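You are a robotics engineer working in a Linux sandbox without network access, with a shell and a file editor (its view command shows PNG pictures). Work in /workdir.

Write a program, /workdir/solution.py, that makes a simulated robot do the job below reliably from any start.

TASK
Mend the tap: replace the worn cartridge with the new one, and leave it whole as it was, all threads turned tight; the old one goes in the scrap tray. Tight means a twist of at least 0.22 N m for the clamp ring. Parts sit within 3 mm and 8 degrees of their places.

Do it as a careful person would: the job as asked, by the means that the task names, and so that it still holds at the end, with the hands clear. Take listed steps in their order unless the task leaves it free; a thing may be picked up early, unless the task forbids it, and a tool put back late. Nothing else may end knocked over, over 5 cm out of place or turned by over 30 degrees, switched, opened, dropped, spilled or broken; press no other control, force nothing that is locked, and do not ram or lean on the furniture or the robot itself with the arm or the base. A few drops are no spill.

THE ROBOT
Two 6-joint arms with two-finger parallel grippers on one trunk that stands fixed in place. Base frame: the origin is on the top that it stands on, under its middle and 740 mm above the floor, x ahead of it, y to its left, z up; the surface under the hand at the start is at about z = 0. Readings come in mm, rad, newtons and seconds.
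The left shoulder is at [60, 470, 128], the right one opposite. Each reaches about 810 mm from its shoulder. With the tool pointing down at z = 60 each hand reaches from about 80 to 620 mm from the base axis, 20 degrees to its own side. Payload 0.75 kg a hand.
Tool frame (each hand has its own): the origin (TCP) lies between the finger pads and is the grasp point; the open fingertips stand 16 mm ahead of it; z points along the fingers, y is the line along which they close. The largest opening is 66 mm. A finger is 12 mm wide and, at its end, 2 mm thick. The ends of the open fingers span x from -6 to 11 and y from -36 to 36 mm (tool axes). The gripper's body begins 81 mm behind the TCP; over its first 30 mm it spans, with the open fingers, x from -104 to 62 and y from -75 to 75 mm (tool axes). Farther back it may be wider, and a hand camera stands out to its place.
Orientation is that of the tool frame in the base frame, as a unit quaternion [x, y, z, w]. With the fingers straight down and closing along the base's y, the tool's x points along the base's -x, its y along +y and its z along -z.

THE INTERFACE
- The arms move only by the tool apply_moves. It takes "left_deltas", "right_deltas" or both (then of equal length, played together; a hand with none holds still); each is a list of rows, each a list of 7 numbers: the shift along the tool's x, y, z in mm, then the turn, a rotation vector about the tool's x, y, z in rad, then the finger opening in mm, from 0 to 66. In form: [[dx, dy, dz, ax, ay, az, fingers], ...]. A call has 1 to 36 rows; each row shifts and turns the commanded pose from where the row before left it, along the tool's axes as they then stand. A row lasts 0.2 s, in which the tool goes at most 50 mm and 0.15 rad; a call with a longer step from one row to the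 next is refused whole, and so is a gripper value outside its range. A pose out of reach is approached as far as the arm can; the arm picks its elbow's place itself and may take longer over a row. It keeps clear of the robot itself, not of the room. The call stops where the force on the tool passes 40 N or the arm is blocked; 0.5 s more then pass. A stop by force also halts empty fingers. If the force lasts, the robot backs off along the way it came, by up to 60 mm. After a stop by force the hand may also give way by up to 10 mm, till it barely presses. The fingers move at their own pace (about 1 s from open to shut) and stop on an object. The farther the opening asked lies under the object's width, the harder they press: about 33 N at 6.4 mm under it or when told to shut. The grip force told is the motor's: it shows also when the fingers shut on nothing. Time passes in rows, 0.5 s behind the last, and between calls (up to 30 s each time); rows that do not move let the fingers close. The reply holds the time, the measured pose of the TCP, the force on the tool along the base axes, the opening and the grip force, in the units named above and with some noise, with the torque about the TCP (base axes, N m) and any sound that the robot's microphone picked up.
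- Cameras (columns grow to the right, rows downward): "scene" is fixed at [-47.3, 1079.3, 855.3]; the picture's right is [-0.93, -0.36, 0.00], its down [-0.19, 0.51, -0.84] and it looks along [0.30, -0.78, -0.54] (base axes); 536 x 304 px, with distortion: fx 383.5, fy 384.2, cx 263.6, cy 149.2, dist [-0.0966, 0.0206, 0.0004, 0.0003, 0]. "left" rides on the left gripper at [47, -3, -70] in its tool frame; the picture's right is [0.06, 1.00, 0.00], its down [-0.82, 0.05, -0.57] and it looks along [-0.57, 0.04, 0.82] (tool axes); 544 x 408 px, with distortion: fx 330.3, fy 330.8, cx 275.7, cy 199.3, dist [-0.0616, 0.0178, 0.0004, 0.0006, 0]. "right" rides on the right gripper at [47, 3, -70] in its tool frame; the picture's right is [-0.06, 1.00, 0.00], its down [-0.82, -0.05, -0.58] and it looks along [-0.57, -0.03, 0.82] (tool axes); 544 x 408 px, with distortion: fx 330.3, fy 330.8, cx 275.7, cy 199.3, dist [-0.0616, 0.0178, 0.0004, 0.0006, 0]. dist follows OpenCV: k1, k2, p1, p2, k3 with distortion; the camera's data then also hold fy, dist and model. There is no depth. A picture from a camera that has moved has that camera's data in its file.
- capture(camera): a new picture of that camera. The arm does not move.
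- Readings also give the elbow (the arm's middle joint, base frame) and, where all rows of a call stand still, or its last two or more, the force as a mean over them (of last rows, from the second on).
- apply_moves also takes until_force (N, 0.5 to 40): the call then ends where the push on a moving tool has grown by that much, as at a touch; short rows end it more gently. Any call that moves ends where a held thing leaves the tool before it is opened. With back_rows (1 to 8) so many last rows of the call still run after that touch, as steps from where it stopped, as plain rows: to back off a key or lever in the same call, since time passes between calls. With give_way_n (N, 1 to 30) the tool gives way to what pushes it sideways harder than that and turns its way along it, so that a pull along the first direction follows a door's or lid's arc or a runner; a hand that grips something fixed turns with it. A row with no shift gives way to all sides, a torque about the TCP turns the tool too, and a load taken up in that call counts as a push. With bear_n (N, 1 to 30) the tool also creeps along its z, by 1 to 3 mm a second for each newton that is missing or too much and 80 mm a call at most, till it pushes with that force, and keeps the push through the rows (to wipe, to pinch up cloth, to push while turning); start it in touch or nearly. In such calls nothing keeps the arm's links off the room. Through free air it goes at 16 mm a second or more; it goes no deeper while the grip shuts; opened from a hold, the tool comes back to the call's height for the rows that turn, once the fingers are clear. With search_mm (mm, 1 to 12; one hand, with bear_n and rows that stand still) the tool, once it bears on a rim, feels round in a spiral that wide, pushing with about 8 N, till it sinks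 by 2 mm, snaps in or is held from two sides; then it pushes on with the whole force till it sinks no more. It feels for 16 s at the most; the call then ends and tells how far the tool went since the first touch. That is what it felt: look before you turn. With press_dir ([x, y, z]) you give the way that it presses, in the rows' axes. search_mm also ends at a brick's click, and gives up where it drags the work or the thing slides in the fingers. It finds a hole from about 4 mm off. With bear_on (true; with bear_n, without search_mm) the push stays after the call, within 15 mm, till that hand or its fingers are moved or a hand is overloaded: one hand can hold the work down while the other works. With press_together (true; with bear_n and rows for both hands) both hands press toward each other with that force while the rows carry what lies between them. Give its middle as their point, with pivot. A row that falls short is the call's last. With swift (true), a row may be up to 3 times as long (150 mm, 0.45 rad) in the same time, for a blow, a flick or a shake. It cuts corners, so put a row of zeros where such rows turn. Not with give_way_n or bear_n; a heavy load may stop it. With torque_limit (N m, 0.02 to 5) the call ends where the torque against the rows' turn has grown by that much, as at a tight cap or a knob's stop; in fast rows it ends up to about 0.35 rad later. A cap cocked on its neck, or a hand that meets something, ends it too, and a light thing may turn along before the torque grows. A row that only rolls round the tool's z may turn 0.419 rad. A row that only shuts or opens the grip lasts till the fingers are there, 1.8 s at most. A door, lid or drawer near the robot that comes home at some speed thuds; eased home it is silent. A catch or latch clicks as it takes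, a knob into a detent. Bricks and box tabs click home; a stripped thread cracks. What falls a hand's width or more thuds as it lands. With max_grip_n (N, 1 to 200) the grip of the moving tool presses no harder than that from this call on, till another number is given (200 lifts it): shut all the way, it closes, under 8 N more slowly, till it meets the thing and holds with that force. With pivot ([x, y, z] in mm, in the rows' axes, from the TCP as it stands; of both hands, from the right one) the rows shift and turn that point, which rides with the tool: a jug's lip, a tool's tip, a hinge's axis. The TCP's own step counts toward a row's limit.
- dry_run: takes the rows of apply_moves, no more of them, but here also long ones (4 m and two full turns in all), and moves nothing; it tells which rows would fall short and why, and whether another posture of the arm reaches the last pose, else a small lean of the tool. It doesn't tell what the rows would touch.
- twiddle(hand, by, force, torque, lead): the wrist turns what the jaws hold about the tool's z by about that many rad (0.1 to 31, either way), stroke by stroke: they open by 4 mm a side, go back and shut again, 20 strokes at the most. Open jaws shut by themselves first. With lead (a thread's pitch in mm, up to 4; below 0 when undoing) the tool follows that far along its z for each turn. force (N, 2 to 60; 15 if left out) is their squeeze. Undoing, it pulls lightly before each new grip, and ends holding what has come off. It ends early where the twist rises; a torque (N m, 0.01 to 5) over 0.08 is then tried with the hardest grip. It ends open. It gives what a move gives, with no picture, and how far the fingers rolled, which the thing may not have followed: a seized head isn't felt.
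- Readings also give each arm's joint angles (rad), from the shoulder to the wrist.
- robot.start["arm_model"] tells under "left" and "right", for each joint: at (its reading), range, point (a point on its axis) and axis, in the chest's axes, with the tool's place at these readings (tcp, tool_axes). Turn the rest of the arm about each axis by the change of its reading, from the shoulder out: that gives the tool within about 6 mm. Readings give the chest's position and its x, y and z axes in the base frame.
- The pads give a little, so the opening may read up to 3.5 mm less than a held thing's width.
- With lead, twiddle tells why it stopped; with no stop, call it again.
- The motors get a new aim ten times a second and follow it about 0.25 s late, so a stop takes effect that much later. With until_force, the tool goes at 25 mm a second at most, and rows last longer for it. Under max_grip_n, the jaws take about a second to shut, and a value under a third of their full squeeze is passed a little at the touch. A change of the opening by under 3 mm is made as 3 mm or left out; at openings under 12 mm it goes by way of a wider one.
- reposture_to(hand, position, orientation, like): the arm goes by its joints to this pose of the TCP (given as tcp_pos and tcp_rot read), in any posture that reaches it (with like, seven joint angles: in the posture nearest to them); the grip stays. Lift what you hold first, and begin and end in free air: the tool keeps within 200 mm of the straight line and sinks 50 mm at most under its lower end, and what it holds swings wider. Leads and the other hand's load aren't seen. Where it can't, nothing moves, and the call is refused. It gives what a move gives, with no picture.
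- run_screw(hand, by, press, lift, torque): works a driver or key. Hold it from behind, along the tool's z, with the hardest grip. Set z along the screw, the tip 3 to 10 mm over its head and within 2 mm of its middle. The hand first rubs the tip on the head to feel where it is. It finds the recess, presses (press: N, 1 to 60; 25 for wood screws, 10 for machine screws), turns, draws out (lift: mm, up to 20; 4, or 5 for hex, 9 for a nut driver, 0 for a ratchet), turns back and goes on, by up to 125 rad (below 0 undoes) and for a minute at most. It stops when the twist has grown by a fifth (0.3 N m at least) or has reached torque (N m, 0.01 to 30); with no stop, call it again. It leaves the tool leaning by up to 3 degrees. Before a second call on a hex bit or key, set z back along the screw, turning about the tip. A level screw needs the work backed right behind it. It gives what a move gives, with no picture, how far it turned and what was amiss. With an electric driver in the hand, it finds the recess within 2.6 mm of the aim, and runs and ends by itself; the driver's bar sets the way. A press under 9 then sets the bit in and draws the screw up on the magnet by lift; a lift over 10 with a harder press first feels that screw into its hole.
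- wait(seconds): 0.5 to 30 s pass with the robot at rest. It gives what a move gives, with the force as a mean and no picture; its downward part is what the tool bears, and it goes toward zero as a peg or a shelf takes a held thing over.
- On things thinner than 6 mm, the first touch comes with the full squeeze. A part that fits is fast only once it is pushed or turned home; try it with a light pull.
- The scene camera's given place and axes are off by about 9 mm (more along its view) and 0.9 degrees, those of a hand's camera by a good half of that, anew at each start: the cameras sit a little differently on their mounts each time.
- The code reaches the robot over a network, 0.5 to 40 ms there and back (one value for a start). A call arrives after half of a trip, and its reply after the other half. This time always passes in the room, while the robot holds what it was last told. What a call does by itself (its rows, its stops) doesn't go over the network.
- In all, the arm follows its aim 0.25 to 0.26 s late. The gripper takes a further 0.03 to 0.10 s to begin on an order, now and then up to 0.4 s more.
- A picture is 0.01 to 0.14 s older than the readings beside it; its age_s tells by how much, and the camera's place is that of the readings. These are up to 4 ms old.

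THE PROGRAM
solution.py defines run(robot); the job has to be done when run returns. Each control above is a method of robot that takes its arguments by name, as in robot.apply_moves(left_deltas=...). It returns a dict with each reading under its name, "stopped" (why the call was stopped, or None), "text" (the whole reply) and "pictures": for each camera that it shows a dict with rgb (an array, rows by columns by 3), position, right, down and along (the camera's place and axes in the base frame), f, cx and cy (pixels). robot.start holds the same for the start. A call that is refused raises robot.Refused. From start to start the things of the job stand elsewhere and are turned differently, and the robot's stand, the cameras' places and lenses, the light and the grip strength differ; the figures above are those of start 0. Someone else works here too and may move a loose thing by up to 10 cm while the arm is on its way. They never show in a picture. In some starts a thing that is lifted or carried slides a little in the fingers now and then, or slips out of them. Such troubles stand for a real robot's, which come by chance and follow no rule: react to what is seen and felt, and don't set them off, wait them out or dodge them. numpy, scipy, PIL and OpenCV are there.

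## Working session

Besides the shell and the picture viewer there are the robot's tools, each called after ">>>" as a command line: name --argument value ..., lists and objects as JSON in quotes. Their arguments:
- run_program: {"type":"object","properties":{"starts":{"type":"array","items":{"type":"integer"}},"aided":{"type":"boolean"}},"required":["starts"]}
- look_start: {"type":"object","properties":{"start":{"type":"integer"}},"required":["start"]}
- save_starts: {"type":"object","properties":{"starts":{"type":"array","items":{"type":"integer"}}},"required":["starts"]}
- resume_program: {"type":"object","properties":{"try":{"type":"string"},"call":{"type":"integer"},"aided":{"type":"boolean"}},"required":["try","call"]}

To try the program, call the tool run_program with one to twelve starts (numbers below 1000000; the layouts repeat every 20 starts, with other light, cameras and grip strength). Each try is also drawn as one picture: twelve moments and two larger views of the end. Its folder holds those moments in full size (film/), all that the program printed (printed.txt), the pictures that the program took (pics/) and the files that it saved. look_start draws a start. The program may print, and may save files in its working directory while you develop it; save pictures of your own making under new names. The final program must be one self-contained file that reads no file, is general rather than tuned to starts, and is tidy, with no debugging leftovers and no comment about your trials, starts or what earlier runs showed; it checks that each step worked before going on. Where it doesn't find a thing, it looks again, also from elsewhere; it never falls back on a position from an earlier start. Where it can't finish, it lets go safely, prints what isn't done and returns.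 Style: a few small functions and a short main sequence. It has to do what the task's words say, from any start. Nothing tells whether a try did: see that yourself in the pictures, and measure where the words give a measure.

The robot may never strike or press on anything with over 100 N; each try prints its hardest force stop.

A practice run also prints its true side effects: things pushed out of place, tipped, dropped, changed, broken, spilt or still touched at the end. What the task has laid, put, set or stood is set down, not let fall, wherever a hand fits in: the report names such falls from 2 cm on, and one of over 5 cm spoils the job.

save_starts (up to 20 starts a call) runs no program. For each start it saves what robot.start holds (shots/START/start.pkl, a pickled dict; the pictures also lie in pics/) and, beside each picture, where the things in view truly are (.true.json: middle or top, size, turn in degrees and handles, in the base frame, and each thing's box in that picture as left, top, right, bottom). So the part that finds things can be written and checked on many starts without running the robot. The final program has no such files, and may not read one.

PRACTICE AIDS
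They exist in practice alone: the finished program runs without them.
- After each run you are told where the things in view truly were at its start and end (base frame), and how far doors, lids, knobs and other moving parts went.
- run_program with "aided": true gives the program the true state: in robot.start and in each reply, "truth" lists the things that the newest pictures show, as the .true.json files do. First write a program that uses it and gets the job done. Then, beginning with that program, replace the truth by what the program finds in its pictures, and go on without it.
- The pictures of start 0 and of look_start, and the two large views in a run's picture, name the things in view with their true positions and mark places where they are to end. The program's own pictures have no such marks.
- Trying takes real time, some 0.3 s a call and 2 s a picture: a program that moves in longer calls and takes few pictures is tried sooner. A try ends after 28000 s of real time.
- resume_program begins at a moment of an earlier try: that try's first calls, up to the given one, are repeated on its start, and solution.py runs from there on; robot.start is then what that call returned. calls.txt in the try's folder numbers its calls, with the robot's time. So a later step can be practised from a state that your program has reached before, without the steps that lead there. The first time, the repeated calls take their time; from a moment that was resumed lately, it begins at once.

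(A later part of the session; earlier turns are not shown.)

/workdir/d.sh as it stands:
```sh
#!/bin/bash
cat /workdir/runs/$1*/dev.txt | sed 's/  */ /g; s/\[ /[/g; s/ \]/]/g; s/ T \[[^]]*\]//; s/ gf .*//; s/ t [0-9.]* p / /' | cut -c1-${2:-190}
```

```bash
cd /workdir && ls && cat f.sh && ./f.sh && wc -l solution.py && awk 'length>115' solution.py | head; python3 tmp/stat.py 047
```

```text
b.sh
d.sh
dev
f.sh
pics
runs
s.sh
shots
solution.py
src
start0
tmp
#!/bin/bash
cd /workdir
cat src/[a-y]_*.py | grep -v '#DEV' > solution.py
python3 -c "import ast;ast.parse(open('solution.py').read())"
1481 solution.py
047_start12421 {'new': 91.9, 'T': 0.41, 'ring': 98.2, 'shroud': 91.9, 'lever': 140.9} 4 [3, 3, 4, 3] snap@20.8 lower
047_start151 {'new': 93.7, 'T': 0.45, 'ring': 98.2, 'shroud': 91.6, 'lever': 140.5} 4 [3, 3, 5, 3] snap@21.2 lower
047_start152 {'new': 92.1, 'T': 0.41, 'ring': 97.8, 'shroud': 91.5, 'lever': 140.0} 4 [3, 3, 7, 2] snap@23.2 lower
047_start153 {'new': 92.8, 'T': 0.54, 'ring': 99.1, 'shroud': 92.3, 'lever': 141.0} 4 [2, 2, 3, 1] snap@21.9 lower
047_start154 {'new': 92.1, 'T': 0.53, 'ring': 97.6, 'shroud': 91.0, 'lever': 139.9} 4 [3, 3, 4, 3] snap@21.9 lower
047_start155 {'new': 92.2, 'T': 0.5, 'ring': 97.9, 'shroud': 91.6, 'lever': 140.4} 4 [3, 3, 4, 2] snap@21.1 lower
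047_start156 {'new': 92.0, 'T': 0.48, 'ring': 98.0, 'shroud': 91.3, 'lever': 140.2} 4 [3, 3, 4, 2] snap@20.1 lower
047_start157 {'new': 92.2, 'T': 0.53, 'ring': 98.6, 'shroud': 92.2, 'lever': 140.1} 4 [3, 3, 4, 2] snap@18.3 lower
047_start158 {'new': 92.6, 'T': 0.42, 'ring': 98.0, 'shroud': 91.7, 'lever': 140.4} 4 [3, 3, 6, 2] snap@27.3 lower
047_start159 {'new': 93.0, 'T': 0.46, 'ring': 99.0, 'shroud': 92.8, 'lever': 141.8} 4 [7, 3, 4, 3] snap@21.0 lower
047_start2011 {'new': 93.9, 'T': 0.49, 'ring': 99.7, 'shroud': 93.0, 'lever': 142.0} 4 [3, 3, 4, 3] snap@21.2 lower
047_start3052 {'new': 92.6, 'ring': 98.1, 'T': 0.5, 'shroud': 91.6, 'lever': 140.4} 4 [7, 9, 4, 4] 151:left 168:FORCE 171:stopped in row 2 (left hand): the arm wa 349:left 405:FORCE snap@22.5 lower
('held', 'lever') [0.36 0.36 0.36 0.38 0.39 0.39 0.39 0.4 ] 0.48
('held', 'new') [0.37 0.41 0.41 0.42 0.43 0.43 0.44 0.44] 0.51
('held', 'ring') [0.37 0.38 0.39 0.4  0.4  0.4  0.4  0.41] 0.5
('held', 'shroud') [0.21 0.23 0.27 0.32 0.4  0.4  0.41 0.41] 0.52
('held', 'worn') [0.35 0.37 0.38 0.38 0.38 0.39 0.39 0.4 ] 0.44
('locate', 'lever') [0.4  0.41 0.41 0.41 0.42 0.42 0.44 0.44] 0.48
('locate', 'new') [0.4  0.4  0.4  0.4  0.41 0.41 0.42 0.42] 0.51
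('locate', 'ring') [-0.3  -0.28 -0.23  0.38  0.44  0.44  0.45  0.45] 0.54
('locate', 'shroud') [-0.21 -0.2   0.34  0.36  0.39  0.41  0.41  0.41] 0.48
('locate', 'worn') [0.41 0.42 0.43 0.43 0.44 0.44 0.44 0.44] 0.48
```

```bash
cd /workdir && ./d.sh 047_start3052 150 | awk -F'[][]' '$2>=135 && $2<=178' | head -80
```

```text
[139] stroke l [-0.67 0.12 125.32] tilt [0. -0.03] yaw 165.4 F [7.4 -11.7 3.1] w 42.0
[144] settle 2 [0.28 0.5 -1.42] [-0.08 -0.03 0.22]
[145] locate ring l 0.53 [-0.5 0.6 102.5] tilt [0.4 -0.5] ERR [-0.4 0.5 0.5] yaw 0 | true tilt 0 
[147] held ring l 0.41 [0. -0.1 102.3] tilt [0.5 0.] ERR [0.1 -0.1 -0.7] yaw 0 | true tilt 0 hand [2.7 -0. 26.1]
[148] pull l [2.3 0.6 128.86] tilt [0.31 0.25] yaw -0.2 F [-5. 6.3 -4.2] w 42.6
[149] pull l [2.21 0.7 131.37] tilt [0.43 0.36] yaw -0.2 F [-1.4 2.4 -7.4] w 42.6
[150] pull l [2.35 0.59 134.98] tilt [0.66 0.47] yaw -0.2 F [0.9 -0.1 -7.6] w 42.6
[151] !! stopped in row 8 (left hand): the held thing left the tool; the commanded pose is now the measured one 
[151] Trying again: the ring is slipping from the fingers.
[151] BRING ring to_table
[157] locate ring l 0.45 [-1.4 1.4 104.5] tilt [0.7 2.7] ERR [-0.2 1.2 0.5] yaw 0 | true tilt 6 
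[162] stroke l [-0.48 0.42 125.] tilt [-0.16 -0.35] yaw 165.4 F [1.5 0.6 -0.9] w 42.3
[167] stroke l [-1.54 0.31 126.82] tilt [0.1 -0.16] yaw 165.4 F [1.3 -3.4 1.2] w 42.6
[168] !! stopped in row 12 (left hand): the force on the tool passed its limit at 52 N (the readings are from after the 
[171] !! stopped in row 2 (left hand): the arm was blocked (hand on something outside); the commanded pose is now the m 
[172] stroke l [35.03 26.48 129.28] tilt [0.29 -1.85] yaw 171.5 F [-1.7 1.4 -1.1] w 0.0
[172] Trying again: the fingers do not close on the ring.
[172] BRING ring to_table
[177] locate ring l 0.53 [-0.4 -0.5 102.6] tilt [0.6 1.3] ERR [-0.3 -0.1 0.6] yaw -0 | true tilt 0 
```

```bash
cd /workdir && sed -n 1,520p solution.py
```

```text
"""Replace the cartridge of a mixer tap.

All places are in the tap's frame (mm): the origin lies on the table under the
tap's axis, the spout points along -x and z is up. Each arm finds this frame,
and its own errors, by looking at the tap's wooden plate.
"""
from dataclasses import dataclass
from itertools import chain

import cv2
import numpy as np
from scipy.ndimage import gaussian_filter1d, map_coordinates
from scipy.spatial.transform import Rotation

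UP = np.array([0., 0., 1.])
PLATE = np.array([45., 60., 14.])  # half length, half width, thickness
SCREWS = np.array([(x, y, 14.5) for x in (-35, 35) for y in (-50, 50)])
# One finger's outline as the hand camera sees it (tool axes, y from the pad).
FINGER = np.array([(16., 19.6, -25.), (7.8, 1.4, 16.), (7.75, 0., 16.),
                   (-2.15, 0., 16.), (-20.6, 5.1, -35.)])
REACH = 555.  # from the shoulder, for work with the fingers down
SWEEP = 4.8  # rad by which the wrist turns the ring in one grip
TIGHT = .36  # N m, with a margin over the 0.22 asked
LOOKOUTS = ((190, 200, -45), (150, 170, -15), (240, 200, -80), (150, 170, -120), (150, 260, 10))
LEAN = .7  # rad by which the hand can lean close over the table
SEEN, SURE = .26, .35  # the likeness from which a part counts as seen, and as seen beyond doubt


class Failed(Exception):
    """A step that cannot be carried out."""


# ---------------------------------------------------------------- geometry

def turn(vector):
    return cv2.Rodrigues(np.asarray(vector, float))[0]


def turn_of(matrix):
    return Rotation.from_matrix(matrix[:3, :3]).as_rotvec()


def frame(place=(0, 0, 0), axes=None):
    result = np.eye(4)
    result[:3, 3] = place
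    if axes is not None:
        result[:3, :3] = axes
    return result


def inverse(pose):
    return frame(-pose[:3, :3].T @ pose[:3, 3], pose[:3, :3].T)


def carry(pose, points):
    return np.asarray(points, float) @ pose[:3, :3].T + pose[:3, 3]


def nudged(pose, change):
    """The pose shifted by change[:3] and turned in place by change[3:6]."""
    return frame(pose[:3, 3] + change[:3], turn(change[3:6]) @ pose[:3, :3])


def gap(pose, goal):
    """The change that takes a pose to a goal."""
    return np.r_[goal[:3, 3] - pose[:3, 3], turn_of(goal[:3, :3] @ pose[:3, :3].T)]


def upright(place, yaw=0.):
    return frame(place, turn(UP * yaw))


def yaw_of(pose):
    return np.arctan2(pose[1, 0], pose[0, 0])


def tilt_of(pose):
    return np.arccos(np.clip(pose[2, 2], -1, 1))


def lies(pose):
    return abs(pose[2, 2]) < .5


def hand_down(place, yaw=0.):
    """A tool pose with the fingers down and the camera facing along yaw."""
    return frame(place, turn(UP * yaw) @ np.diag([-1., 1., -1.]))


def grasp(height, yaw=0., lean=0.):
    """A tool pose with the middle of the fingertips on the z axis."""
    return hand_down(UP * (height - 9), yaw) @ frame(axes=turn((0, lean, 0))) @ frame((-2.5, 0, -9))


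def raised(pose, height):
    return frame(UP * height) @ pose


def wrap(angle):
    return (angle + np.pi) % (2 * np.pi) - np.pi


def unit(vectors):
    return vectors / (np.linalg.norm(vectors, axis=-1, keepdims=True) + 1e-12)


def slopes(function, x, steps):
    """The function's value and its change per step of each unknown."""
    value = function(x)
    return value, np.array([(function(x + 1e-3 * step) - value) * 1e3
                            for step in np.diag(steps)]).T


def solve(misfit, x, spread, rounds=4):
    """Robust least squares; the unknowns are expected within spread of zero."""
    for k in range(rounds):
        value, slope = slopes(misfit, x, spread)
        weighted = slope.T / (1 + (value / (1.5 if k else 4)) ** 2)
        x = x - spread * np.linalg.solve(weighted @ slope + np.eye(len(x)),
                                         weighted @ value + x / spread)
    return x


# ---------------------------------------------------------------- pictures

def sample(image, pixels):
    return map_coordinates(image, [pixels[..., 1], pixels[..., 0]], order=1, cval=np.nan)


def camera_pose(picture):
    axes = np.c_[picture["right"], picture["down"], picture["along"]]
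    return frame(picture["position"], Rotation.from_matrix(axes).as_matrix())


class View:
    """A picture, its lens and the pose that it was taken from."""

    def __init__(self, picture, pose, hand=None, width=66.):
        self.rgb = picture["rgb"].astype(np.float32)
        self.red, self.green, self.blue = cv2.split(cv2.GaussianBlur(self.rgb, (0, 0), .7))
        self.lens = np.array([[picture["f"], 0, picture["cx"]],
                              [0, picture.get("fy", picture["f"]), picture["cy"]], [0, 0, 1.]])
        self.dist = np.array(picture.get("dist", np.zeros(5)), float)
        self.pose, self.hand, self.width = pose, hand, width

    def project(self, points, pose=None):
        seen = carry(inverse(self.pose if pose is None else pose), points)
        depth = np.maximum(seen[..., 2], 1)
        x, y = seen[..., 0] / depth, seen[..., 1] / depth
        k1, k2, p1, p2, k3 = self.dist
        r = np.minimum(x * x + y * y, 2)
        gain = 1 + r * (k1 + r * (k2 + r * k3))
        bent = np.stack([x * gain + 2 * p1 * x * y + p2 * (r + 2 * x * x),
                         y * gain + 2 * p2 * x * y + p1 * (r + 2 * y * y)], -1)
        return bent * np.diag(self.lens)[:2] + self.lens[:2, 2]

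    def at_height(self, pixels, height):
        """Where the rays through the pixels meet a level plane."""
        flat = cv2.undistortPoints(np.array(pixels, float).reshape(-1, 1, 2), self.lens, self.dist)
        rays = np.c_[flat[:, 0], np.ones(len(flat))] @ self.pose[:3, :3].T
        return self.pose[:3, 3] + rays * (height - self.pose[2, 3]) / np.minimum(rays[:, 2:], -1e-3)

    def normals(self, points, tangents):
        """The pixels of outline points and the directions across the outline."""
        pixels = self.project(points)
        along = unit(self.project(points + .2 * unit(tangents)) - pixels)
        return pixels, along[:, ::-1] * (-1, 1)

    def colour(self, name):
        r, g, b = self.red + 6, self.green + 6, self.blue + 6
        bluish = (b > 1.15 * r) & (b > 30)
        r0, b0 = [channel / np.median(np.r_[channel[bluish & (b > 45)], 1]) for channel in (r, b)]
        vivid = b0 - r0 > .1 * (b0 + 1)  # bluer than the table
        return {"table": bluish & ~vivid,
                "blue": vivid,
                "chrome": ~bluish & (r < 1.5 * b),
                "wood": (g > 1.12 * b) & (r > 1.07 * g) & (r < 1.9 * g) & (g > 35),
                "brass": (g > 1.4 * b) & (r > g) & (r < 1.8 * g),
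                "red": (r > 1.9 * g) & (r > 1.6 * b)}[name].astype(np.float32)

    def edges(self, blur):
        """Each pixel's edge as a complex number: its clearness, at twice its direction."""
        image = cv2.GaussianBlur(self.rgb, (0, 0), blur)
        down, right = np.gradient(image * blur, axis=(0, 1))
        squared = ((down - 1j * right) ** 2).sum(-1)
        nearby = cv2.dilate(abs(squared), np.ones((2 * int(blur + 1.2) + 1,) * 2))
        return squared / (nearby + 1.2)

    def blot(self, image, points):
        """Blots out what a body with these corners hides."""
        cv2.fillConvexPoly(image, cv2.convexHull(self.project(points).astype(np.int32)), np.nan)

    def behind_fingers(self, points):
        pixels, across = self.project(points), carry(inverse(self.hand), points)[..., 1]
        hidden = np.zeros(across.shape, bool)
        for side in (-1, 1):
            corners = self.project(carry(self.hand, (FINGER + (0, self.width / 2, 0)) * (1, side, 1)))
            normals = unit(np.diff(corners, axis=0))[:, ::-1] * (-side, side)
            inside = (pixels @ normals.T - (corners[1:] * normals).sum(1)).max(-1) < 2
            hidden |= inside & (side * across > self.width / 2)
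        return hidden


def scan_lines(pixels, normals, reach):
    return pixels[:, None] + np.arange(-reach - 3, reach + 3.1, .5)[:, None] * normals[:, None]


def rise(image, lines):
    return gaussian_filter1d(sample(image, lines), 1.2, axis=1, order=1)


def strongest(lines, strength, allowed, least):
    """The best edge on each scan line, to a fraction of a pixel, and whether it is one."""
    strength = np.nan_to_num(strength)
    score = np.where(allowed, strength, 0)[:, 6:-6]
    i, k = np.arange(len(score)), score.argmax(1) + 6
    a, b, c = strength[i, k - 1], strength[i, k], strength[i, k + 1]
    shift = .5 * (a - c) / np.minimum(a - 2 * b + c, -1e-6)
    found = (score.max(1) > least) & (b >= a) & (b >= c)
    return lines[i, k] + shift[:, None] * (lines[:, 1] - lines[:, 0]), found


def grid(half_x, half_y, step, height=0.):
    x, y = np.meshgrid(np.arange(-half_x, half_x + step / 2, step),
                       np.arange(-half_y, half_y + step / 2, step), indexing="ij")
    return np.stack([x, y, np.full_like(x, height)], -1)


# ------------------------------------------- the fingers and the tap's plate

def finger_outline(width):
    shares = (np.linspace(0, .95, 30), np.linspace(.4, .6, 3),
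              np.linspace(.12, .88, 14), np.linspace(.06, 1, 30))
    points, tangents = [], []
    for side in (-1, 1):
        corners = (FINGER + (0, width / 2, 0)) * (1, side, 1)
        for start, end, share in zip(corners, corners[1:], shares):
            points.append(start + share[:, None] * (end - start))
            tangents.append(np.tile(side * (end - start), (len(share), 1)))
    return np.vstack(points), np.vstack(tangents)


def fit_mount(view, width):
    """The camera's true pose on the hand, from the fingers' outline, or None."""
    given, grey = view.pose, (view.red + view.green + view.blue) / 3
    points, tangents = finger_outline(width)
    normals = view.normals(points, tangents)[1][::3]
    shifts = np.stack(np.meshgrid(*[np.arange(-14, 14.1, 1.4)] * 3), -1).reshape(-1, 1, 3)
    pixels = view.project(points[::3] - shifts)
    black = np.percentile(grey, 12) + 16
    dark = cv2.GaussianBlur((grey < black).astype(np.float32), (0, 0), 2)
    score = np.nansum(sample(dark, pixels - 5 * normals) - sample(dark, pixels + 5 * normals), 1)
    x = np.r_[shifts[score.argmax(), 0], 0, 0, 0]
    for reach in (8, 4, 2):
        view.pose = nudged(given, x)
        pixels, normals = view.normals(points, tangents)
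        lines = scan_lines(pixels, normals, reach)
        edge, found = strongest(lines, rise(grey, lines), np.roll(sample(grey, lines), 7, 1) < black, 2)

        def misfit(x):
            return ((view.project(points, nudged(given, x)) - edge) * normals).sum(1)[found] * 6 / reach
        x = solve(misfit, x, np.repeat([5, .007], 3))
    return nudged(given, x) if (abs(misfit(x)) < 2).sum() > 90 else None


def spot_plate(view, half, yaws):
    """The pose near the origin where the picture looks most like the plate, and a score."""
    cells = grid(half + 84, half + 84, 3., PLATE[2])
    pixels = view.project(cells)
    wood = np.nan_to_num(sample(view.colour("wood"), pixels))
    table = np.nan_to_num(sample(view.colour("table"), pixels))
    best = (-1, None)
    for yaw in yaws:
        outside = (abs(grid(84, 84, 3.) @ turn(UP * yaw)) - PLATE)[..., :2].max(-1)
        inner, outer = (outside < 0) & (outside > -16), (outside > 3) & (outside < 15)
        score = np.minimum(*[cv2.matchTemplate(image, (band / band.sum()).astype(np.float32), cv2.TM_CCORR)
                             for image, band in ((wood - table, inner), (table - wood, outer))])
        i, j = np.unravel_index(score.argmax(), score.shape)
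        if score[i, j] > best[0]:
            best = (score[i, j], upright(cells[i + 28, j + 28] * (1, 1, 0), yaw))
    return best


def plate_edges(view, reach):
    """Points on the plate's top edges, the pixels where they are seen, and their normals."""
    points, tangents, eye = [], [], view.pose[:3, 3]
    for out in np.array([(1., 0, 0), (0, 1, 0), (-1, 0, 0), (0, -1, 0)]):
        along = np.cross(UP, out)
        length = abs(along) @ PLATE - 3
        if not .015 < (out @ eye - abs(out) @ PLATE) / eye[2] < .2:  # a thin side face blurs the edge
            steps = np.arange(-length, length + .1, 1.5)[:, None]
            points.append((out + UP) * PLATE + steps * along)
            tangents.append(np.tile(along, (len(steps), 1)))
    points = np.vstack(points)
    pixels, normals = view.normals(points, np.vstack(tangents))
    lines = scan_lines(pixels, normals, reach)
    side = np.maximum(0, ((view.project(points * (1, 1, 0)) - pixels) * normals).sum(1))
    beyond = sample(view.blue - view.red, lines + ((side + 4)[:, None] * normals)[:, None])
    allowed = (np.roll(sample(view.colour("wood"), lines), 6, 1) > .5) & (beyond > 0)
    edge, found = strongest(lines, rise(-view.red, lines), allowed, 3)
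    return points[found], edge[found], normals[found]


def screw_pixel(view, place):
    """The middle of the grey screw head near a place on the plate, or None."""
    patch = grid(7, 7, .35)
    radius = np.linalg.norm(patch, axis=-1)
    rim = (radius > 5.8) & (radius < 7)
    for _ in range(4):
        pixels = view.project(patch + place)
        red, blue = sample(view.red, pixels), sample(view.blue, pixels)
        if np.isnan(red).any():
            return None
        warmth = np.percentile((blue / (red + 1))[radius < 4], 85) * red - blue
        around = np.median(warmth[rim])
        if around < 12:
            return None
        head = np.clip(1.5 - 2 * warmth / around, 0, 1) * (radius < 6)
        place = place + (head[..., None] * patch).sum((0, 1)) / head.sum()
    clean = np.percentile(warmth[rim], 3) > .5 * around and 22 < head.sum() * .35 ** 2 < 70
    return view.project(place) if clean else None


def fit_plate(view, spread):
    """Corrects the view's pose by the plate; gives the weight of that measurement, or None."""
    start, x, spread = view.pose, np.zeros(7), np.r_[np.repeat(spread, 3), .2]
    for reach in (14, 7, 4, 2.5, 2):
        points, edge, normals = plate_edges(view, reach)
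        screws = [(place, screw_pixel(view, place)) for place in SCREWS if reach < 10]
        screws = [pair for pair in screws if pair[1] is not None]

        def misfit(x):
            pose = nudged(start, x)
            parts = [((view.project(points, pose) - edge) * normals).sum(1) + x[6]]
            parts += [view.project(place, pose) - pixel for place, pixel in screws] * 8
            return np.concatenate(parts) * 5 / reach
        x = solve(misfit, x, spread)
        view.pose = nudged(start, x)
    value, slope = slopes(misfit, x, spread)
    good = abs(value) < 2
    if good.sum() < 90 or good.mean() < .93 or len(screws) < 2 or np.linalg.norm((x / spread)[:6]) > 4:
        view.pose = start
        return None
    known = np.linalg.inv(slope[good].T @ slope[good] / 4 + np.eye(7))[:6, :6]
    return known * np.outer(spread[:6], spread[:6])


# ------------------------------------------------------------------- parts

def circle(radius, middle, count=36):
    angles = np.linspace(0, 2 * np.pi, count + 1)
    return np.c_[np.cos(angles), np.sin(angles), 0 * angles] * radius / np.cos(np.pi / count) + middle


def path(corners, step=2.5):
    corners = np.array(corners, float)
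    sides = [np.linspace(a, b, int(np.linalg.norm(b - a) / step) + 1, endpoint=False)
             for a, b in zip(corners, corners[1:])]
    return np.vstack(sides + [corners[-1:]])


def prism(back, front, half, low, high):
    """The top and the upright edges of a block."""
    top = np.array([(back, -half, high), (front, -half, high), (front, half, high), (back, half, high)])
    return [path(top[[0, 1, 2, 3, 0]])] + [path([corner, (*corner[:2], low)]) for corner in top if low < high]


class Shape:
    """A part's looks: a turned profile (radius, height), further edges, and coloured spots."""

    def __init__(self, profile, rims, lines, spots):
        self.profile, self.round = np.array(profile, float), not lines
        lines = [circle(r, (0, 0, z), int(12 + 1.5 * r)) for r, z in rims] + lines
        self.points = np.vstack([(line[1:] + line[:-1]) / 2 for line in lines])
        self.tangents = unit(np.vstack([np.diff(line, axis=0) for line in lines]))
        self.spots = {name: np.array(points, float) for name, points in spots.items()}
        self.radius, self.height = self.profile.max(0)
        self.walls = np.array([(r, z) for (r, low), (upper, high) in zip(profile, profile[1:])
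                               if r == upper > 5 for z in np.arange(low + 2, high, 3)])
        self.hull = np.vstack([self.points] + [circle(r, 0) for r in np.arange(self.radius, 0, -8)])

    def in_sight(self, view, pose, points):
        eye = carry(inverse(pose), view.pose[:3, 3])
        rays = points + np.geomspace(.4, 70, 24)[:, None, None] * unit(eye - points)
        limit = np.interp(rays[..., 2], self.profile[:, 1], self.profile[:, 0], 0, 0)
        covered = (np.hypot(rays[..., 0], rays[..., 1]) < limit - .1).any(0)
        return ~covered & ~view.behind_fingers(carry(pose, points))

    def outline(self, view, pose):
        """The edge points that show at a pose, and their tangents."""
        eye = carry(inverse(pose), view.pose[:3, 3])
        radii, heights = self.walls.T
        off = np.arccos(np.minimum(1, radii / (np.hypot(*eye[:2]) + 1e-6)))
        flanks = np.vstack([np.c_[radii * np.cos(angles), radii * np.sin(angles), heights]
                            for angles in np.arctan2(eye[1], eye[0]) + np.array([-off, off])])
        points = np.vstack([self.points, flanks])
        tangents = np.vstack([self.tangents, [UP] * len(flanks)])
        shown = self.in_sight(view, pose, points) & (abs((unit(eye - points) * tangents).sum(1)) < .97)
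        return points[shown], tangents[shown]


def likeness(view, shape, pose, poses, edges, colours):
    """How well each of the poses, which all lie near one pose, explains the picture."""
    def pixels_of(points):
        return view.project(points @ poses[:, :3, :3].transpose(0, 2, 1) + poses[:, None, :3, 3]) @ (1, 1j)

    def values(image, pixels):
        x, y = np.rint(pixels.real).astype(int), np.rint(pixels.imag).astype(int)
        inside = (x >= 0) & (y >= 0) & (x < image.shape[1]) & (y < image.shape[0])
        return image[y * inside, x * inside] * inside

    thin = 1 + len(poses) // 9000
    points, tangents = [array[::thin] for array in shape.outline(view, pose)]
    pixels = pixels_of(points)
    along = (pixels_of(points + .1 * tangents) - pixels) ** 2
    fit = (values(edges, pixels) * along.conj() / (abs(along) + 1e-12)).real.sum(1) / (len(points) + 15 / thin)
    tint = [values(colours[name], pixels_of(spots[np.argsort(spots @ pose[2, :3])[-13:]])).mean(1)
            for name, spots in shape.spots.items()]  # the uppermost spots, as the others mirror the table
    return fit - .6 * np.maximum(.6 - np.array(tint), 0).mean(0)


def fit_shape(view, shape, guess, spread, axes=np.eye(3)):
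    """The best pose within spread of a guess (shifts and turns along the given axes), and its score."""
    random, spread = np.random.default_rng(0), np.array(spread) + 1e-6
    pivot = carry(guess, UP * shape.profile[1, 1])

    def poses_of(shares):
        changes = shares * spread
        turns = Rotation.from_rotvec(changes[:, 3:] @ axes.T).as_matrix()
        poses = np.tile(guess, (len(changes), 1, 1))
        poses[:, :3, :3] = turns @ guess[:3, :3]
        poses[:, :3, 3] = pivot + changes[:, :3] @ axes.T + turns @ (guess[:3, 3] - pivot)
        return poses

    normals = view.normals(carry(guess, shape.points), shape.tangents @ guess[:3, :3].T)[1]
    slope = slopes(lambda x: (view.project(carry(poses_of(x[None])[0], shape.points)) * normals).sum(1),
                   np.zeros(6), np.ones(6))[1]
    metric = slope.T @ slope / len(slope)  # how far the outline moves, in square pixels
    count = int(np.clip(12 * np.sqrt(np.linalg.det(metric / 4 + np.eye(6))), 1000, 30000))
    best, batches = np.zeros((1, 6)), random.uniform(-1, 1, (1, count, 6))
    for blur, keep, reach in ((2.5, 16, 2), (1.8, 12, 1.2), (1.3, 8, .7), (1, 5, .45), (.8, 3, .3),
                              (.8, 1, .2), (.8, 1, .2)):
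        edges, colours = view.edges(blur), {name: view.colour(name) for name in shape.spots}
        scores = np.concatenate([likeness(view, shape, pose, poses_of(batch), edges, colours)
                                 for pose, batch in zip(poses_of(best), batches)])
        ranked = rest = np.vstack(batches)[np.argsort(-scores)]
        best = np.zeros((0, 6))
        while len(rest) and len(best) < keep:
            best, apart = np.vstack([best, rest[0]]), rest - rest[0]
            rest = rest[(apart @ metric * apart).sum(1) > (2 * reach) ** 2]
        scatter = np.linalg.inv(metric / reach ** 2 + 8 * np.eye(6))
        jitter = random.multivariate_normal(np.zeros(6), scatter, (len(best), 200))
        batches = np.clip(best[:, None] + jitter, -1, 1)
    return poses_of(ranked[:20].mean(0)[None])[0], scores.max()


@dataclass(eq=False)
class Part:
    """A part of the tap. Its heights on the tap are those of its foot."""

    name: str
    shape: Shape
    seat: float  # where it sits
    entry: float  # where it meets the tap on its way down
    grip: float  # the grasp point, above its foot
    width: float  # between the fingers
    proud: float = 0.  # how far above its seat it rests until it is made fast
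    clear: float = 172.  # where it is free of the tap
    press: float = 0.  # the opening with which the fingertips press it home
    turns: tuple = tuple(range(-180, 180, 15))  # the hand's yaws, in degrees, at which it can be gripped
    tilts: tuple = (0, 90, 180)  # the tilts, in degrees, at which it is looked for on the table
    rolled: Shape = None  # its looks when it lies, whichever side is up

    def __post_init__(self):
        self.pose = frame(UP * self.seat)

    @property
    def place(self):
        return self.pose[:3, 3]

    @property
    def middle(self):
        return carry(self.pose, UP * self.shape.height / 2)

    def on_tap(self):
        return np.hypot(*self.place[:2]) < 15 and self.place[2] > 80

    def looks(self, pose):
        return self.rolled if self.rolled and lies(pose) else self.shape

    def resting(self, place, axes):
        """Its pose with these axes when it just touches the ground, its middle over a place."""
        middle, lowest = axes[:, 2] * self.shape.height / 2, (self.shape.hull @ axes[2]).min()
        return frame(np.subtract(place, (*middle[:2], lowest)), axes)


def cup(radius, height, hole, colour):
    profile = [(radius, 0), (radius, height - .8), (radius - .4, height)]
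    openings = [(radius - 3, .1)] + 2 * [(hole, height - .1)]
    spots = [circle(17, UP * height, 12)] + [circle(radius - 3, UP * z * height, 20) for z in (.2, .45, .7)]
    return Shape(profile, profile + openings, [], {colour: np.vstack(spots)})


def cartridge(name, colour):
    body = [(15, 0), (15, 35.2), (8.6, 35.3), (8.6, 43.3)]
    stem = (prism(-4.6, 4.6, 4.6, 43.3, 64.9) + prism(-4.6, 4.6, 4.6, 43.3, 43.3)
            + prism(-3.4, 3.4, 3.4, 66.5, 66.5))
    key = prism(-18, -14.7, 3.5, 0, 29)[:2] + [path([(-18, 3.5, 0), (-18, 3.5, 29)])]
    spots = {colour: np.vstack([circle(12, UP * z, 8) for z in (8, 35)])}
    standing = Shape(body + [(4.6, 43.4), (4.6, 64.9), (3.4, 66.5)], body[1::2], stem + key, spots)
    rolled = Shape(body + [(5.3, 43.4), (5.3, 66)], body + [(15, 3.5), (15, 5.5), (5.3, 66)], [],
                   {colour: np.vstack([circle(11, UP * z, 12) for z in (12, 20, 28)])})
    return Part(name, standing, seat=92, entry=110, grip=64, width=8, clear=128,
                turns=(0, 90, -90, 180), tilts=(0, 90), rolled=rolled)


def lever():
    profile = [(22, 0), (22, 23.7), (20, 26.1)]
    lines = [circle(2.5, (-8, y, 26.1), 10) for y in (-6, 6)]
    lines.append(path([(-22, -11.8, 22.7), (-81.7, -7.8, 35.2), (-81.7, 7.8, 35.2), (-22, 11.8, 22.7)], 3))
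```

```bash
cd /workdir && sed -n 520,1000p solution.py
```

```text
    lines.append(path([(-22, -11.8, 22.7), (-81.7, -7.8, 35.2), (-81.7, 7.8, 35.2), (-22, 11.8, 22.7)], 3))
    spots = {"chrome": circle(16, UP * 26, 8), "red": [(-8, 6, 26)]}
    return Part("lever", Shape(profile, profile[1:], lines, spots), seat=140.5, entry=159, grip=24.5, width=42,
                press=20, turns=(0, 20, -20, 40, -40), tilts=(0,))


# -------------------------------------------------------------------- arms

class Arm:
    """One arm, moved by where its hand truly is rather than by where it is read."""

    JOINTS = (0, 1, 3, 4, 5, 6)
    BACK_OFF = np.array([.016, -.065, -.03, -.034, .03, .034])
    # Unknown errors: the tap's x, y and yaw, the table's height, six joint offsets.
    SPREAD = np.array([500, 500, 3, 2, .002, .02, .02, .05, .05, .05])

    def __init__(self, robot, side):
        self.robot, self.side, self.sign = robot, side, 1 if side == "left" else -1
        self.model = robot.start["arm_model"][side]
        self.chest = np.array(robot.start["chest position"])
        self.errors = np.zeros(len(self.SPREAD))
        self.sightings = []
        self.opening, self.load, self.held, self.sounds = 66., None, None, ""
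        self.read(robot.start)
        self.mount = inverse(self.reading) @ camera_pose(robot.start["pictures"][side])

    def read(self, reply):
        def value(name):
            return np.array(reply[f"{self.side}_{name}"], float)
        self.reading = frame(value("tcp_pos"), Rotation.from_quat(value("tcp_rot")).as_matrix())
        self.angles, self.force = value("joint angles"), value("contact_force")
        self.torque, self.width, self.squeeze = value("ft_torque"), float(value("width")), value("gripper_force")
        self.reply, self.sounds = reply, self.sounds + str(reply.get("heard") or "")

    def send(self, rows, **options):
        options[f"{self.side}_deltas"] = np.array(rows, float).tolist()
        try:
            self.read(self.robot.apply_moves(**options))
        except self.robot.Refused as refusal:
            raise Failed(f"a move was refused ({refusal})") from refusal
        if self.load and not self.holds(self.load):
            raise Failed(f"the {self.load.name} is slipping from the fingers")

    def chain(self, angles):
        pose = np.eye(4)
        for j, angle in zip(self.JOINTS, angles):
            axes = turn(np.array(self.model["axis"][j]) * (angle - self.model["at"][j]))
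            point = self.chest + self.model["point"][j]
            pose = pose @ frame(point - axes @ point, axes)
        return pose

    def correction(self, angles, errors):
        """Takes a pose as it is read to the true pose in the tap's frame."""
        angles = angles[list(self.JOINTS)]
        tap = upright((errors[0], errors[1], errors[3]), errors[2])
        return inverse(tap) @ self.chain(angles + errors[4:]) @ inverse(self.chain(angles))

    @property
    def pose(self):
        return self.correction(self.angles, self.errors) @ self.reading

    @property
    def place(self):
        return self.pose[:3, 3]

    def from_base(self, point):
        return carry(inverse(upright((*self.errors[:2], 0), self.errors[2])), point)

    @property
    def shoulder(self):
        return self.from_base(self.chest + self.model["point"][1])

    def bearing(self, place):
        return np.arctan2(*(place - self.shoulder)[1::-1])

    def unwound(self, pose):
        """The hand's yaw at a pose, counted the way round that the wrist can turn."""
        bearing = self.bearing(pose[:3, 3])
        return bearing + wrap(np.arctan2(-pose[0, 1], pose[1, 1]) - bearing)

    def distance(self, place):
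        return np.hypot(*(place - self.shoulder)[:2])

    def inward(self, place):
        return unit((self.shoulder - place) * (1, 1, 0))

    def holds(self, part):
        return abs(self.width - part.width) < 4 and self.squeeze > 12

    def holds_squarely(self):
        return tilt_of(self.held) > np.pi - .2

    def wrist(self, pose):
        """Where the wrist is at a pose, counted from the shoulder."""
        return carry(pose, (0, 0, -200)) - self.shoulder

    def in_reach(self, pose):
        """The pose, drawn toward the shoulder as far as the arm's length asks."""
        *out, height = self.wrist(pose)
        return frame(-unit([*out, 0]) * max(0, np.hypot(*out) - np.sqrt(598 ** 2 - height ** 2))) @ pose

    def bend(self, pose):
        """How far the wrist is bent down or sideways at a pose; it locks when it gets straight."""
        wrist = self.wrist(pose)
        side = unit(np.cross(UP, wrist))
        below = turn(side * (np.pi / 2 + np.arccos(min(np.linalg.norm(wrist) / 605, 1)))) @ unit(wrist)
        return np.hypot(max(below @ pose[:3, 2], 0), side @ pose[:3, 2])

    def swing(self, change):
        """The step, in the tool's axes, that a change of the joint angles makes."""
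        angles = self.angles[list(self.JOINTS)]
        return inverse(self.reading) @ self.chain(angles + change) @ inverse(self.chain(angles)) @ self.reading

    def unlock(self):
        """Lifts a wrist that has got straight or flipped over, and bends it back down."""
        roll, bend = self.angles[4:6]
        if bend < .15 or abs(roll) > 2.2:
            lift, fold = np.array([0, -.3, -.25, 0, 0, 0]), np.array([0, -.1, -.1, -roll, 1.4 - bend, roll])
            changes = [*np.linspace(0, lift, 12), *np.linspace(lift, lift + fold, 24)]
            self.play(self.rows([self.pose @ self.swing(change) for change in changes], 45))

    def look(self):
        picture = self.robot.capture(camera=self.side)["pictures"][self.side]
        return View(picture, self.pose @ self.mount, self.pose, self.width)

    def learn(self, view, doubt):
        """Refits the arm's errors to all sightings of the plate, this one included."""
        camera, angles = self.reading @ self.mount, self.angles
        play = slopes(lambda e: gap(view.pose, self.correction(angles, e) @ camera), self.errors,
                      np.r_[.2, .2, 0, .2, np.full(6, .002)])[1]
        weight = np.linalg.inv(np.linalg.cholesky(doubt + play @ play.T))
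        self.sightings.append((angles, camera, view.pose, weight))
        self.errors = solve(lambda e: np.concatenate([w @ gap(seen, self.correction(a, e) @ c) / 2
                                                      for a, c, seen, w in self.sightings]),
                            self.errors, self.SPREAD)

    def centre_on(self, part):
        """Takes the place where a seated part is seen as that of the tap's axis."""
        self.errors[:2] += (turn(UP * self.errors[2]) @ part.place)[:2]
        part.pose[:2, 3] = 0

    def rows(self, poses, step=30., spin=.14):
        """Rows that take the hand from where it is through the poses."""
        rows, here = [], self.pose
        for pose in poses:
            change = gap(here, pose)
            count = int(np.ceil(max(np.linalg.norm(change[:3]) / step, np.linalg.norm(change[3:]) / spin, 1)))
            for _ in range(count):
                there = nudged(here, change / count)
                row = inverse(here) @ there
                rows.append([*row[:3, 3], *turn_of(row), self.opening])
                here = there
        return rows

    def play(self, rows, **options):
        """Runs the rows; tells whether they ran to their end."""
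        for k in range(0, len(rows), 36):
            self.send(rows[k:k + 36], **options)
            if self.reply["stopped"]:
                return False
        return True

    def still(self, count):
        return [[0, 0, 0, 0, 0, 0, self.opening]] * count

    def shift(self, offset, step=30., **options):
        return self.play(self.rows([frame(offset) @ self.pose], step), **options)

    def go(self, goal, within=8., step=30., tries=3):
        """Moves to a pose, and corrects until the hand is that near to it."""
        while np.linalg.norm(gap(self.pose, goal) * np.repeat([1, 60], 3)) > within:
            tries -= 1
            if tries < 0 or not self.play(self.rows([goal], step)):
                return False
        return True

    def roll_to(self, yaw):
        spin = self.unwound(hand_down(self.place, yaw)) - self.unwound(self.pose)
        count = int(abs(spin) / .35) + 1
        self.play([[0, 0, 0, 0, 0, -spin / count, self.opening]] * count)

    def settle(self, goal, within=.9, level=2.5, tries=5):
        """Comes down onto a pose with every joint moving the same way as always, so that
        friction and play leave the hand at the same spot each time."""
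        for k in range(tries):
            aim = nudged(self.pose, gap(self.pose, goal) * (1 if k < 2 else .6))
            above = aim @ self.swing(self.BACK_OFF)
            if not self.play(self.rows([above, above, aim], 12) + self.still(1)):
                raise Failed(f"the {self.side} hand has met something")
            miss = gap(self.pose, goal)
            if np.hypot(*miss[:2]) < within and abs(miss[2]) < level and np.linalg.norm(miss[3:]) < .02 * within:
                break

    def wobble_down(self, depth, radius, count=36, twist=0.):
        """Sinks while the wrist sways the fingers in a small circle."""
        start, wrist, poses = self.pose, frame((0, 0, -200)), []
        for k in range(1, count + 1):
            share = min(.4 + .8 * k / count, 1, (count - k) / 4)
            sway = share * radius / 200 * np.array([np.cos(k * .9), np.sin(k * .9), 0])
            poses.append(raised(start, -depth * k / count) @ wrist @ frame(axes=turn(sway)) @ inverse(wrist)
                         @ upright((0, 0, 0), share * twist * np.sin(k * .55)))
        return self.play(self.rows(poses))

    def fingers(self, opening, **options):
        self.opening = float(np.clip(opening, 0, 66))
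        self.play(self.still(2), **options)


def aim_camera(arm, eye, target):
    """The tool pose from which the hand's camera looks from eye at target."""
    along = unit(np.subtract(target, eye))
    right = unit(np.cross(UP, along))
    return frame(eye, np.c_[right, np.cross(along, right), along]) @ inverse(arm.mount)


def sight_plate(arm, search=0):
    """Looks at the plate and corrects the arm by it; gives the view, or None."""
    view = arm.look()
    if search:
        plate = spot_plate(view, search, [0.])[1]
        view.pose = inverse(plate) @ view.pose
    doubt = fit_plate(view, (20, .06) if search else (4, .012))
    if doubt is None:
        return None
    arm.learn(view, doubt)
    return view


# ------------------------------------------------------------------- table

class Bench:
    """The arms, the parts, and what is known of the table around the tap."""

    CELLS = grid(500, 500, 5.)

    def __init__(self, robot):
        self.left, self.right = self.arms = Arm(robot, "left"), Arm(robot, "right")
        self.lever = lever()
        self.shroud = Part("shroud", cup(25.15, 46, 11.2, "chrome"), seat=92, entry=132, grip=35, width=48,
                           proud=2, press=34)
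        self.ring = Part("ring", cup(22.05, 34, 10.4, "brass"), seat=98, entry=127, grip=26, width=43, proud=4)
        self.worn, self.new = cartridge("worn cartridge", "wood"), cartridge("new cartridge", "blue")
        self.parts = [self.lever, self.shroud, self.ring, self.worn, self.new]
        self.bare = np.zeros(self.CELLS.shape[:2], bool)
        self.tray, self.tray_cells = None, self.bare.copy()

    def shown_as(self, view, image, height=0.):
        seen = np.nan_to_num(sample(image, view.project(self.CELLS + UP * height))) > .5
        return cv2.medianBlur(seen.astype(np.uint8), 5) > 0

    def note(self, view):
        """Notes where the picture shows the bare table, and not just its image in the chrome."""
        table = view.colour("table")
        view.blot(table, np.vstack([circle(34, UP * z) for z in (0, 180)]))
        view.blot(table, np.vstack([circle(18, (x, 0, z)) for x in (0, -110) for z in (50, 95)]))
        self.bare |= self.shown_as(view, table) & ~view.behind_fingers(self.CELLS)

    def other(self, arm):
        return self.right if arm is self.left else self.left

    def arm_for(self, place, wanted):
        """The wanted arm if it reaches the place, else the nearer one."""
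        return wanted if wanted.distance(place) < REACH else min(self.arms, key=lambda arm: arm.distance(place))

    def distance(self, place):
        return np.linalg.norm((self.CELLS - place)[..., :2], axis=-1)

    def heights(self, *without):
        """How high things stand at each cell; unknown things count as steep ridges."""
        plate = (abs(self.CELLS) <= PLATE).all(-1)
        known = self.bare | plate | self.tray_cells
        unknown = cv2.morphologyEx(np.uint8(~known), cv2.MORPH_CLOSE, np.ones((5, 5)))
        hills = np.minimum(10 * cv2.distanceTransform(unknown, cv2.DIST_L2, 3), 270)
        heights = unknown * cv2.dilate(hills, np.ones((1, 31))) + 25 * self.tray_cells + PLATE[2] * plate
        mast = self.left.from_base((0, 0, 0))
        columns = [((0, 0, 110), 27), (mast + UP * 70, 55), (mast + UP * 270, 25)]
        columns += [((x, 0, 92), 14) for x in range(-110, 0, 10)]
        columns += [(part.place + UP * part.shape.height, part.shape.radius)
                    for part in self.parts if part not in without]
        if self.lever not in without:
            columns += [(carry(self.lever.pose, (x, 0, 37)), 12) for x in range(-75, -20, 10)]
        for place, radius in columns:
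            heights = np.maximum(heights, place[2] * (self.distance(place) < radius))
        return heights.astype(np.float32)

    def headroom(self, arm, poses, *without):
        """How far each pose would have to rise for the hand and its load to clear everything."""
        half = arm.width / 2
        body = [grid(10, half + 5, 5., 16.), grid(20, half + 25, 10., -30.), grid(10, 20, 10., -60.) + (55, 0, 0)]
        body += [grid(80, 75, 15., depth) - (20, 0, 0) for depth in (-81., -115., -150.)]
        points = np.vstack([piece.reshape(-1, 3) for piece in body])
        if arm.load:
            points = np.vstack([points, carry(arm.held, arm.load.shape.hull)])
        heights = cv2.dilate(self.heights(arm.load, *without), np.ones((3, 3)))
        places = np.array([carry(pose, points) for pose in poses])
        cells = np.clip(np.rint((places - self.CELLS[0, 0]) / 5).astype(int), 0, len(heights) - 1)
        return (heights[cells[..., 0], cells[..., 1]] - places[..., 2]).max(1)

    def workspace(self, arm):
        """The cells at which an arm can work with its fingers down."""
        reach, mast = self.distance(arm.shoulder), self.left.from_base((0, 0, 0))
        ahead = (self.distance(mast) > 110) & (self.CELLS[..., 0] > mast[0] + 70)
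        return ahead & (reach > 200) & (reach < REACH - 10)

    def outward(self, arm, place):
        """Places that cover the open table in an arm's reach, from a first one outward."""
        far = unseen = self.distance(place)
        while np.isfinite(unseen.min()):
            yield place
            far[self.distance(place) < 105] = np.inf
            low = cv2.dilate(self.heights(), np.ones((15, 15))) < 190
            unseen = np.where(self.workspace(arm) & low, far, np.inf)
            place = self.CELLS.reshape(-1, 3)[unseen.argmin()]

    def free_spot(self, part, arms, near):
        """A place on the bare table for a part, with room for the hand and in the arms' reach."""
        room, elbow_room = [5 * cv2.distanceTransform(np.uint8(self.heights(part) <= height), cv2.DIST_L2, 5)
                            for height in (0, part.grip + 70)]
        if part is self.lever:
            room = np.minimum(room, np.roll(room, 12, 0))
        reach = np.max([self.distance(arm.shoulder) for arm in arms], 0)
        score = (np.minimum(room, 70) + np.minimum(elbow_room, 100) - .05 * self.distance(near)
                 - .3 * np.maximum(reach - 490, 0))
        for other in self.parts:
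            if other is not part and lies(other.pose):  # the hand will have to lean there
                score -= 3 * np.maximum(170 - self.distance(other.middle), 0)
        score[~np.all([room >= part.shape.radius + 10, *map(self.workspace, arms)], 0)] = -np.inf
        if not np.isfinite(score.max()):
            raise Failed(f"there is no room for the {part.name}")
        return self.CELLS.reshape(-1, 3)[score.argmax()]


def travel(bench, arm, goal):
    """Takes the hand to a pose, over whatever stands in the way."""
    start = arm.pose
    change = gap(start, goal)[:3]
    spin = arm.unwound(goal) - arm.unwound(start)
    rest = gap(nudged(start, np.r_[0, 0, 0, 0, 0, spin]), goal)
    shares = np.linspace(0, 1, 2 + int(max(np.linalg.norm(change) / 25, abs(spin) / .13)))
    way = [nudged(nudged(start, np.r_[0, 0, 0, 0, 0, spin * share]), rest * share) for share in shares]
    line = np.array([pose[2, 3] for pose in way])
    needed = line + np.maximum(bench.headroom(arm, way) + 14, 0)
    needed = np.minimum(np.maximum.accumulate(needed), np.maximum.accumulate(needed[::-1])[::-1])
    lifts = np.maximum(np.minimum(needed, 295) - line, 0)
    if lifts[0] > 4:
        arm.go(arm.in_reach(raised(start, lifts[0])), 6)
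    way = [arm.in_reach(raised(pose, lift)) for pose, lift in zip(way[1:] + [goal], [*lifts[1:], 0])]
    if not arm.play(arm.rows(way, 15 if arm.load else 30)) or not arm.go(way[-1], 30):
        raise Failed(f"the {arm.side} arm did not get there: {arm.reply['stopped'] or 'it fell short'}")


def make_way(bench, arm):
    """Takes a hand up and off to its own side."""
    rest = hand_down(arm.from_base((190, 260 * arm.sign, 270)))
    if np.linalg.norm(arm.place - rest[:3, 3]) > 40:
        travel(bench, arm, rest)


def find_mount(arm):
    """Finds where the camera truly sits on the hand."""
    for x, y, yaw in LOOKOUTS:
        view = look_from(arm, x, arm.sign * y, arm.sign * yaw)
        view.pose = arm.mount
        mount = fit_mount(view, arm.width)
        if mount is not None:
            arm.mount = mount
            return
    raise Failed(f"the {arm.side} hand's camera cannot make out its fingers")


def find_tap(arm):
    """Finds roughly where the tap stands; its spout has to face the robot, more or less."""
    for station in LOOKOUTS:
        score, plate = spot_plate(look_from(arm, *station), 450, np.radians(np.arange(-40, 41, 10)))
        if score > .3:
            arm.errors[:3] = *plate[:2, 3], yaw_of(plate)
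            return
    raise Failed("the tap is nowhere to be seen")


def calibrate(arm, stations):
    """Measures the arm's errors by looking at the plate from the stations; gives the views."""
    views = []
    for shift in ((0, 0, 0), (-15, 0, 30), (15, 0, 50)):
        for *place, yaw in stations:
            arm.go(arm.in_reach(hand_down(np.add(place, shift), np.radians(yaw))))
            views.append(sight_plate(arm, 0 if arm.sightings else 40))
        if len(arm.sightings) >= len(stations) / 2:
            return [view for view in views if view]
    raise Failed(f"the {arm.side} hand's camera cannot make out the tap's plate")


def look_from(arm, x, y, yaw):
    """Looks from high over a place given in the robot's own frame."""
    arm.go(hand_down(arm.from_base((x, y, 270)), np.radians(yaw)))
    return arm.look()


def patches(view, colour, height):
    """The patches of a colour, as if they lay at a height: middle, length and width of each."""
    mask = cv2.morphologyEx(view.colour(colour).astype(np.uint8), cv2.MORPH_OPEN, np.ones((3, 3)))
    for outline in cv2.findContours(mask, cv2.RETR_EXTERNAL, cv2.CHAIN_APPROX_NONE)[0]:
        middle, size, _ = cv2.minAreaRect(view.at_height(outline, height)[:, :2].astype(np.float32))
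        yield np.array([*middle, 0]), max(size), min(size)


def spot_tray(bench, view):
    """Notes where the picture shows the scrap tray; tells whether it shows all of it."""
    for middle, length, width in sorted(patches(view, "red", 22), key=lambda patch: -patch[2]):
        whole = abs(length - 123) < 18 and abs(width - 93) < 18
        if whole or bench.tray is not None and width > 25 and np.linalg.norm(middle - bench.tray) < 170:
            bench.tray = middle
            bench.tray_cells = bench.shown_as(view, view.colour("red"), 22) & (bench.distance(middle) < 85)
            return whole
    return False


def spot_cartridge(view, part):
    """Notes where the picture shows the new cartridge; tells whether it does."""
    for middle, length, width in patches(view, "blue", 25):
        if 22 < width < 45 and length < 80:
            pose, score = fit_shape(view, part.shape, frame(middle), (15, 15, 0, 0, 0, .8))
            if score > SEEN:
                part.pose = pose
                return True
    return False


def survey(bench):
    """Calibrates both arms and finds the new cartridge, the tray and the free table."""
    left, right = bench.arms
    find_mount(right)
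    find_mount(left)
    find_tap(left)
    views = calibrate(left, ((-70, 20, 260, 0), (-40, 0, 220, 0), (-50, 65, 215, 0), (-50, -50, 215, 0),
                             (50, 70, 215, -180), (45, 75, 215, -90), (0, 130, 170, -90), (-70, 125, 170, 0)))
    views.append(look_from(left, 130, 230, 0))
    right.errors[:3] = left.errors[:3]
    views += calibrate(right, ((0, -140, 270, 90), (50, -120, 200, 180), (-20, -130, 140, 90),
                               (-70, -130, 200, 90), (-80, -130, 200, 0)))
    views += [look_from(left, 230, 340, -100), look_from(right, 170, -330, 130), look_from(right, 170, -330, 60),
              look_from(right, 100, -240, 0)]
    for view in views:
        bench.note(view)
    further = (look_from(arm, x, arm.sign * y, arm.sign * yaw) for x, y, yaw in LOOKOUTS for arm in bench.arms)
    tray = cartridge = False
    for view in chain(reversed(views), further):
        tray, cartridge = tray or spot_tray(bench, view), cartridge or spot_cartridge(view, bench.new)
        if tray and cartridge:
            return
    raise Failed(f"the {'new cartridge' if tray else 'scrap tray'} is nowhere to be seen")


# ------------------------------------------------------------------ seeing

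def locate(view, part, reach, rise=3., spin=.15, tilt=0., least=SEEN):
    """Looks for the part near where it was; tells whether it is there."""
    even = part.shape.round and not lies(part.pose)
    spread = (reach, reach, rise, tilt, tilt, 0 if even else spin)
    pose, score = fit_shape(view, part.looks(part.pose), part.pose, spread)
    if score > least:
        part.pose = pose
    return score > least


def search(view, part, place, reach):
    """Looks for a loose part around a place, however it stands or lies; tells whether it is there."""
    guesses = [part.resting(place * (1, 1, 0), turn(UP * yaw) @ turn((0, tilt, 0)))
               for tilt in np.radians(part.tilts) for yaw in np.arange(4) * np.pi / 2]
    fits = [fit_shape(view, part.looks(guess), guess, (reach, reach, 0, 0, 0, .9)) for guess in guesses]
    pose, score = max(fits, key=lambda fit: fit[1] + .08 * abs(fit[0][2, 2]))  # flat drawings pass for lying parts
    if score > SEEN:
        part.pose = pose
    return score > SEEN


def check_load(arm):
    """Looks how the load sits between the fingers, which may hide it in a slanting grip; gives the view."""
    part, view = arm.load, arm.look()
    part.pose = arm.pose @ arm.held
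    spread = np.array([6, 1, 8, .01, .25, 0 if part.shape.round else .12])
```

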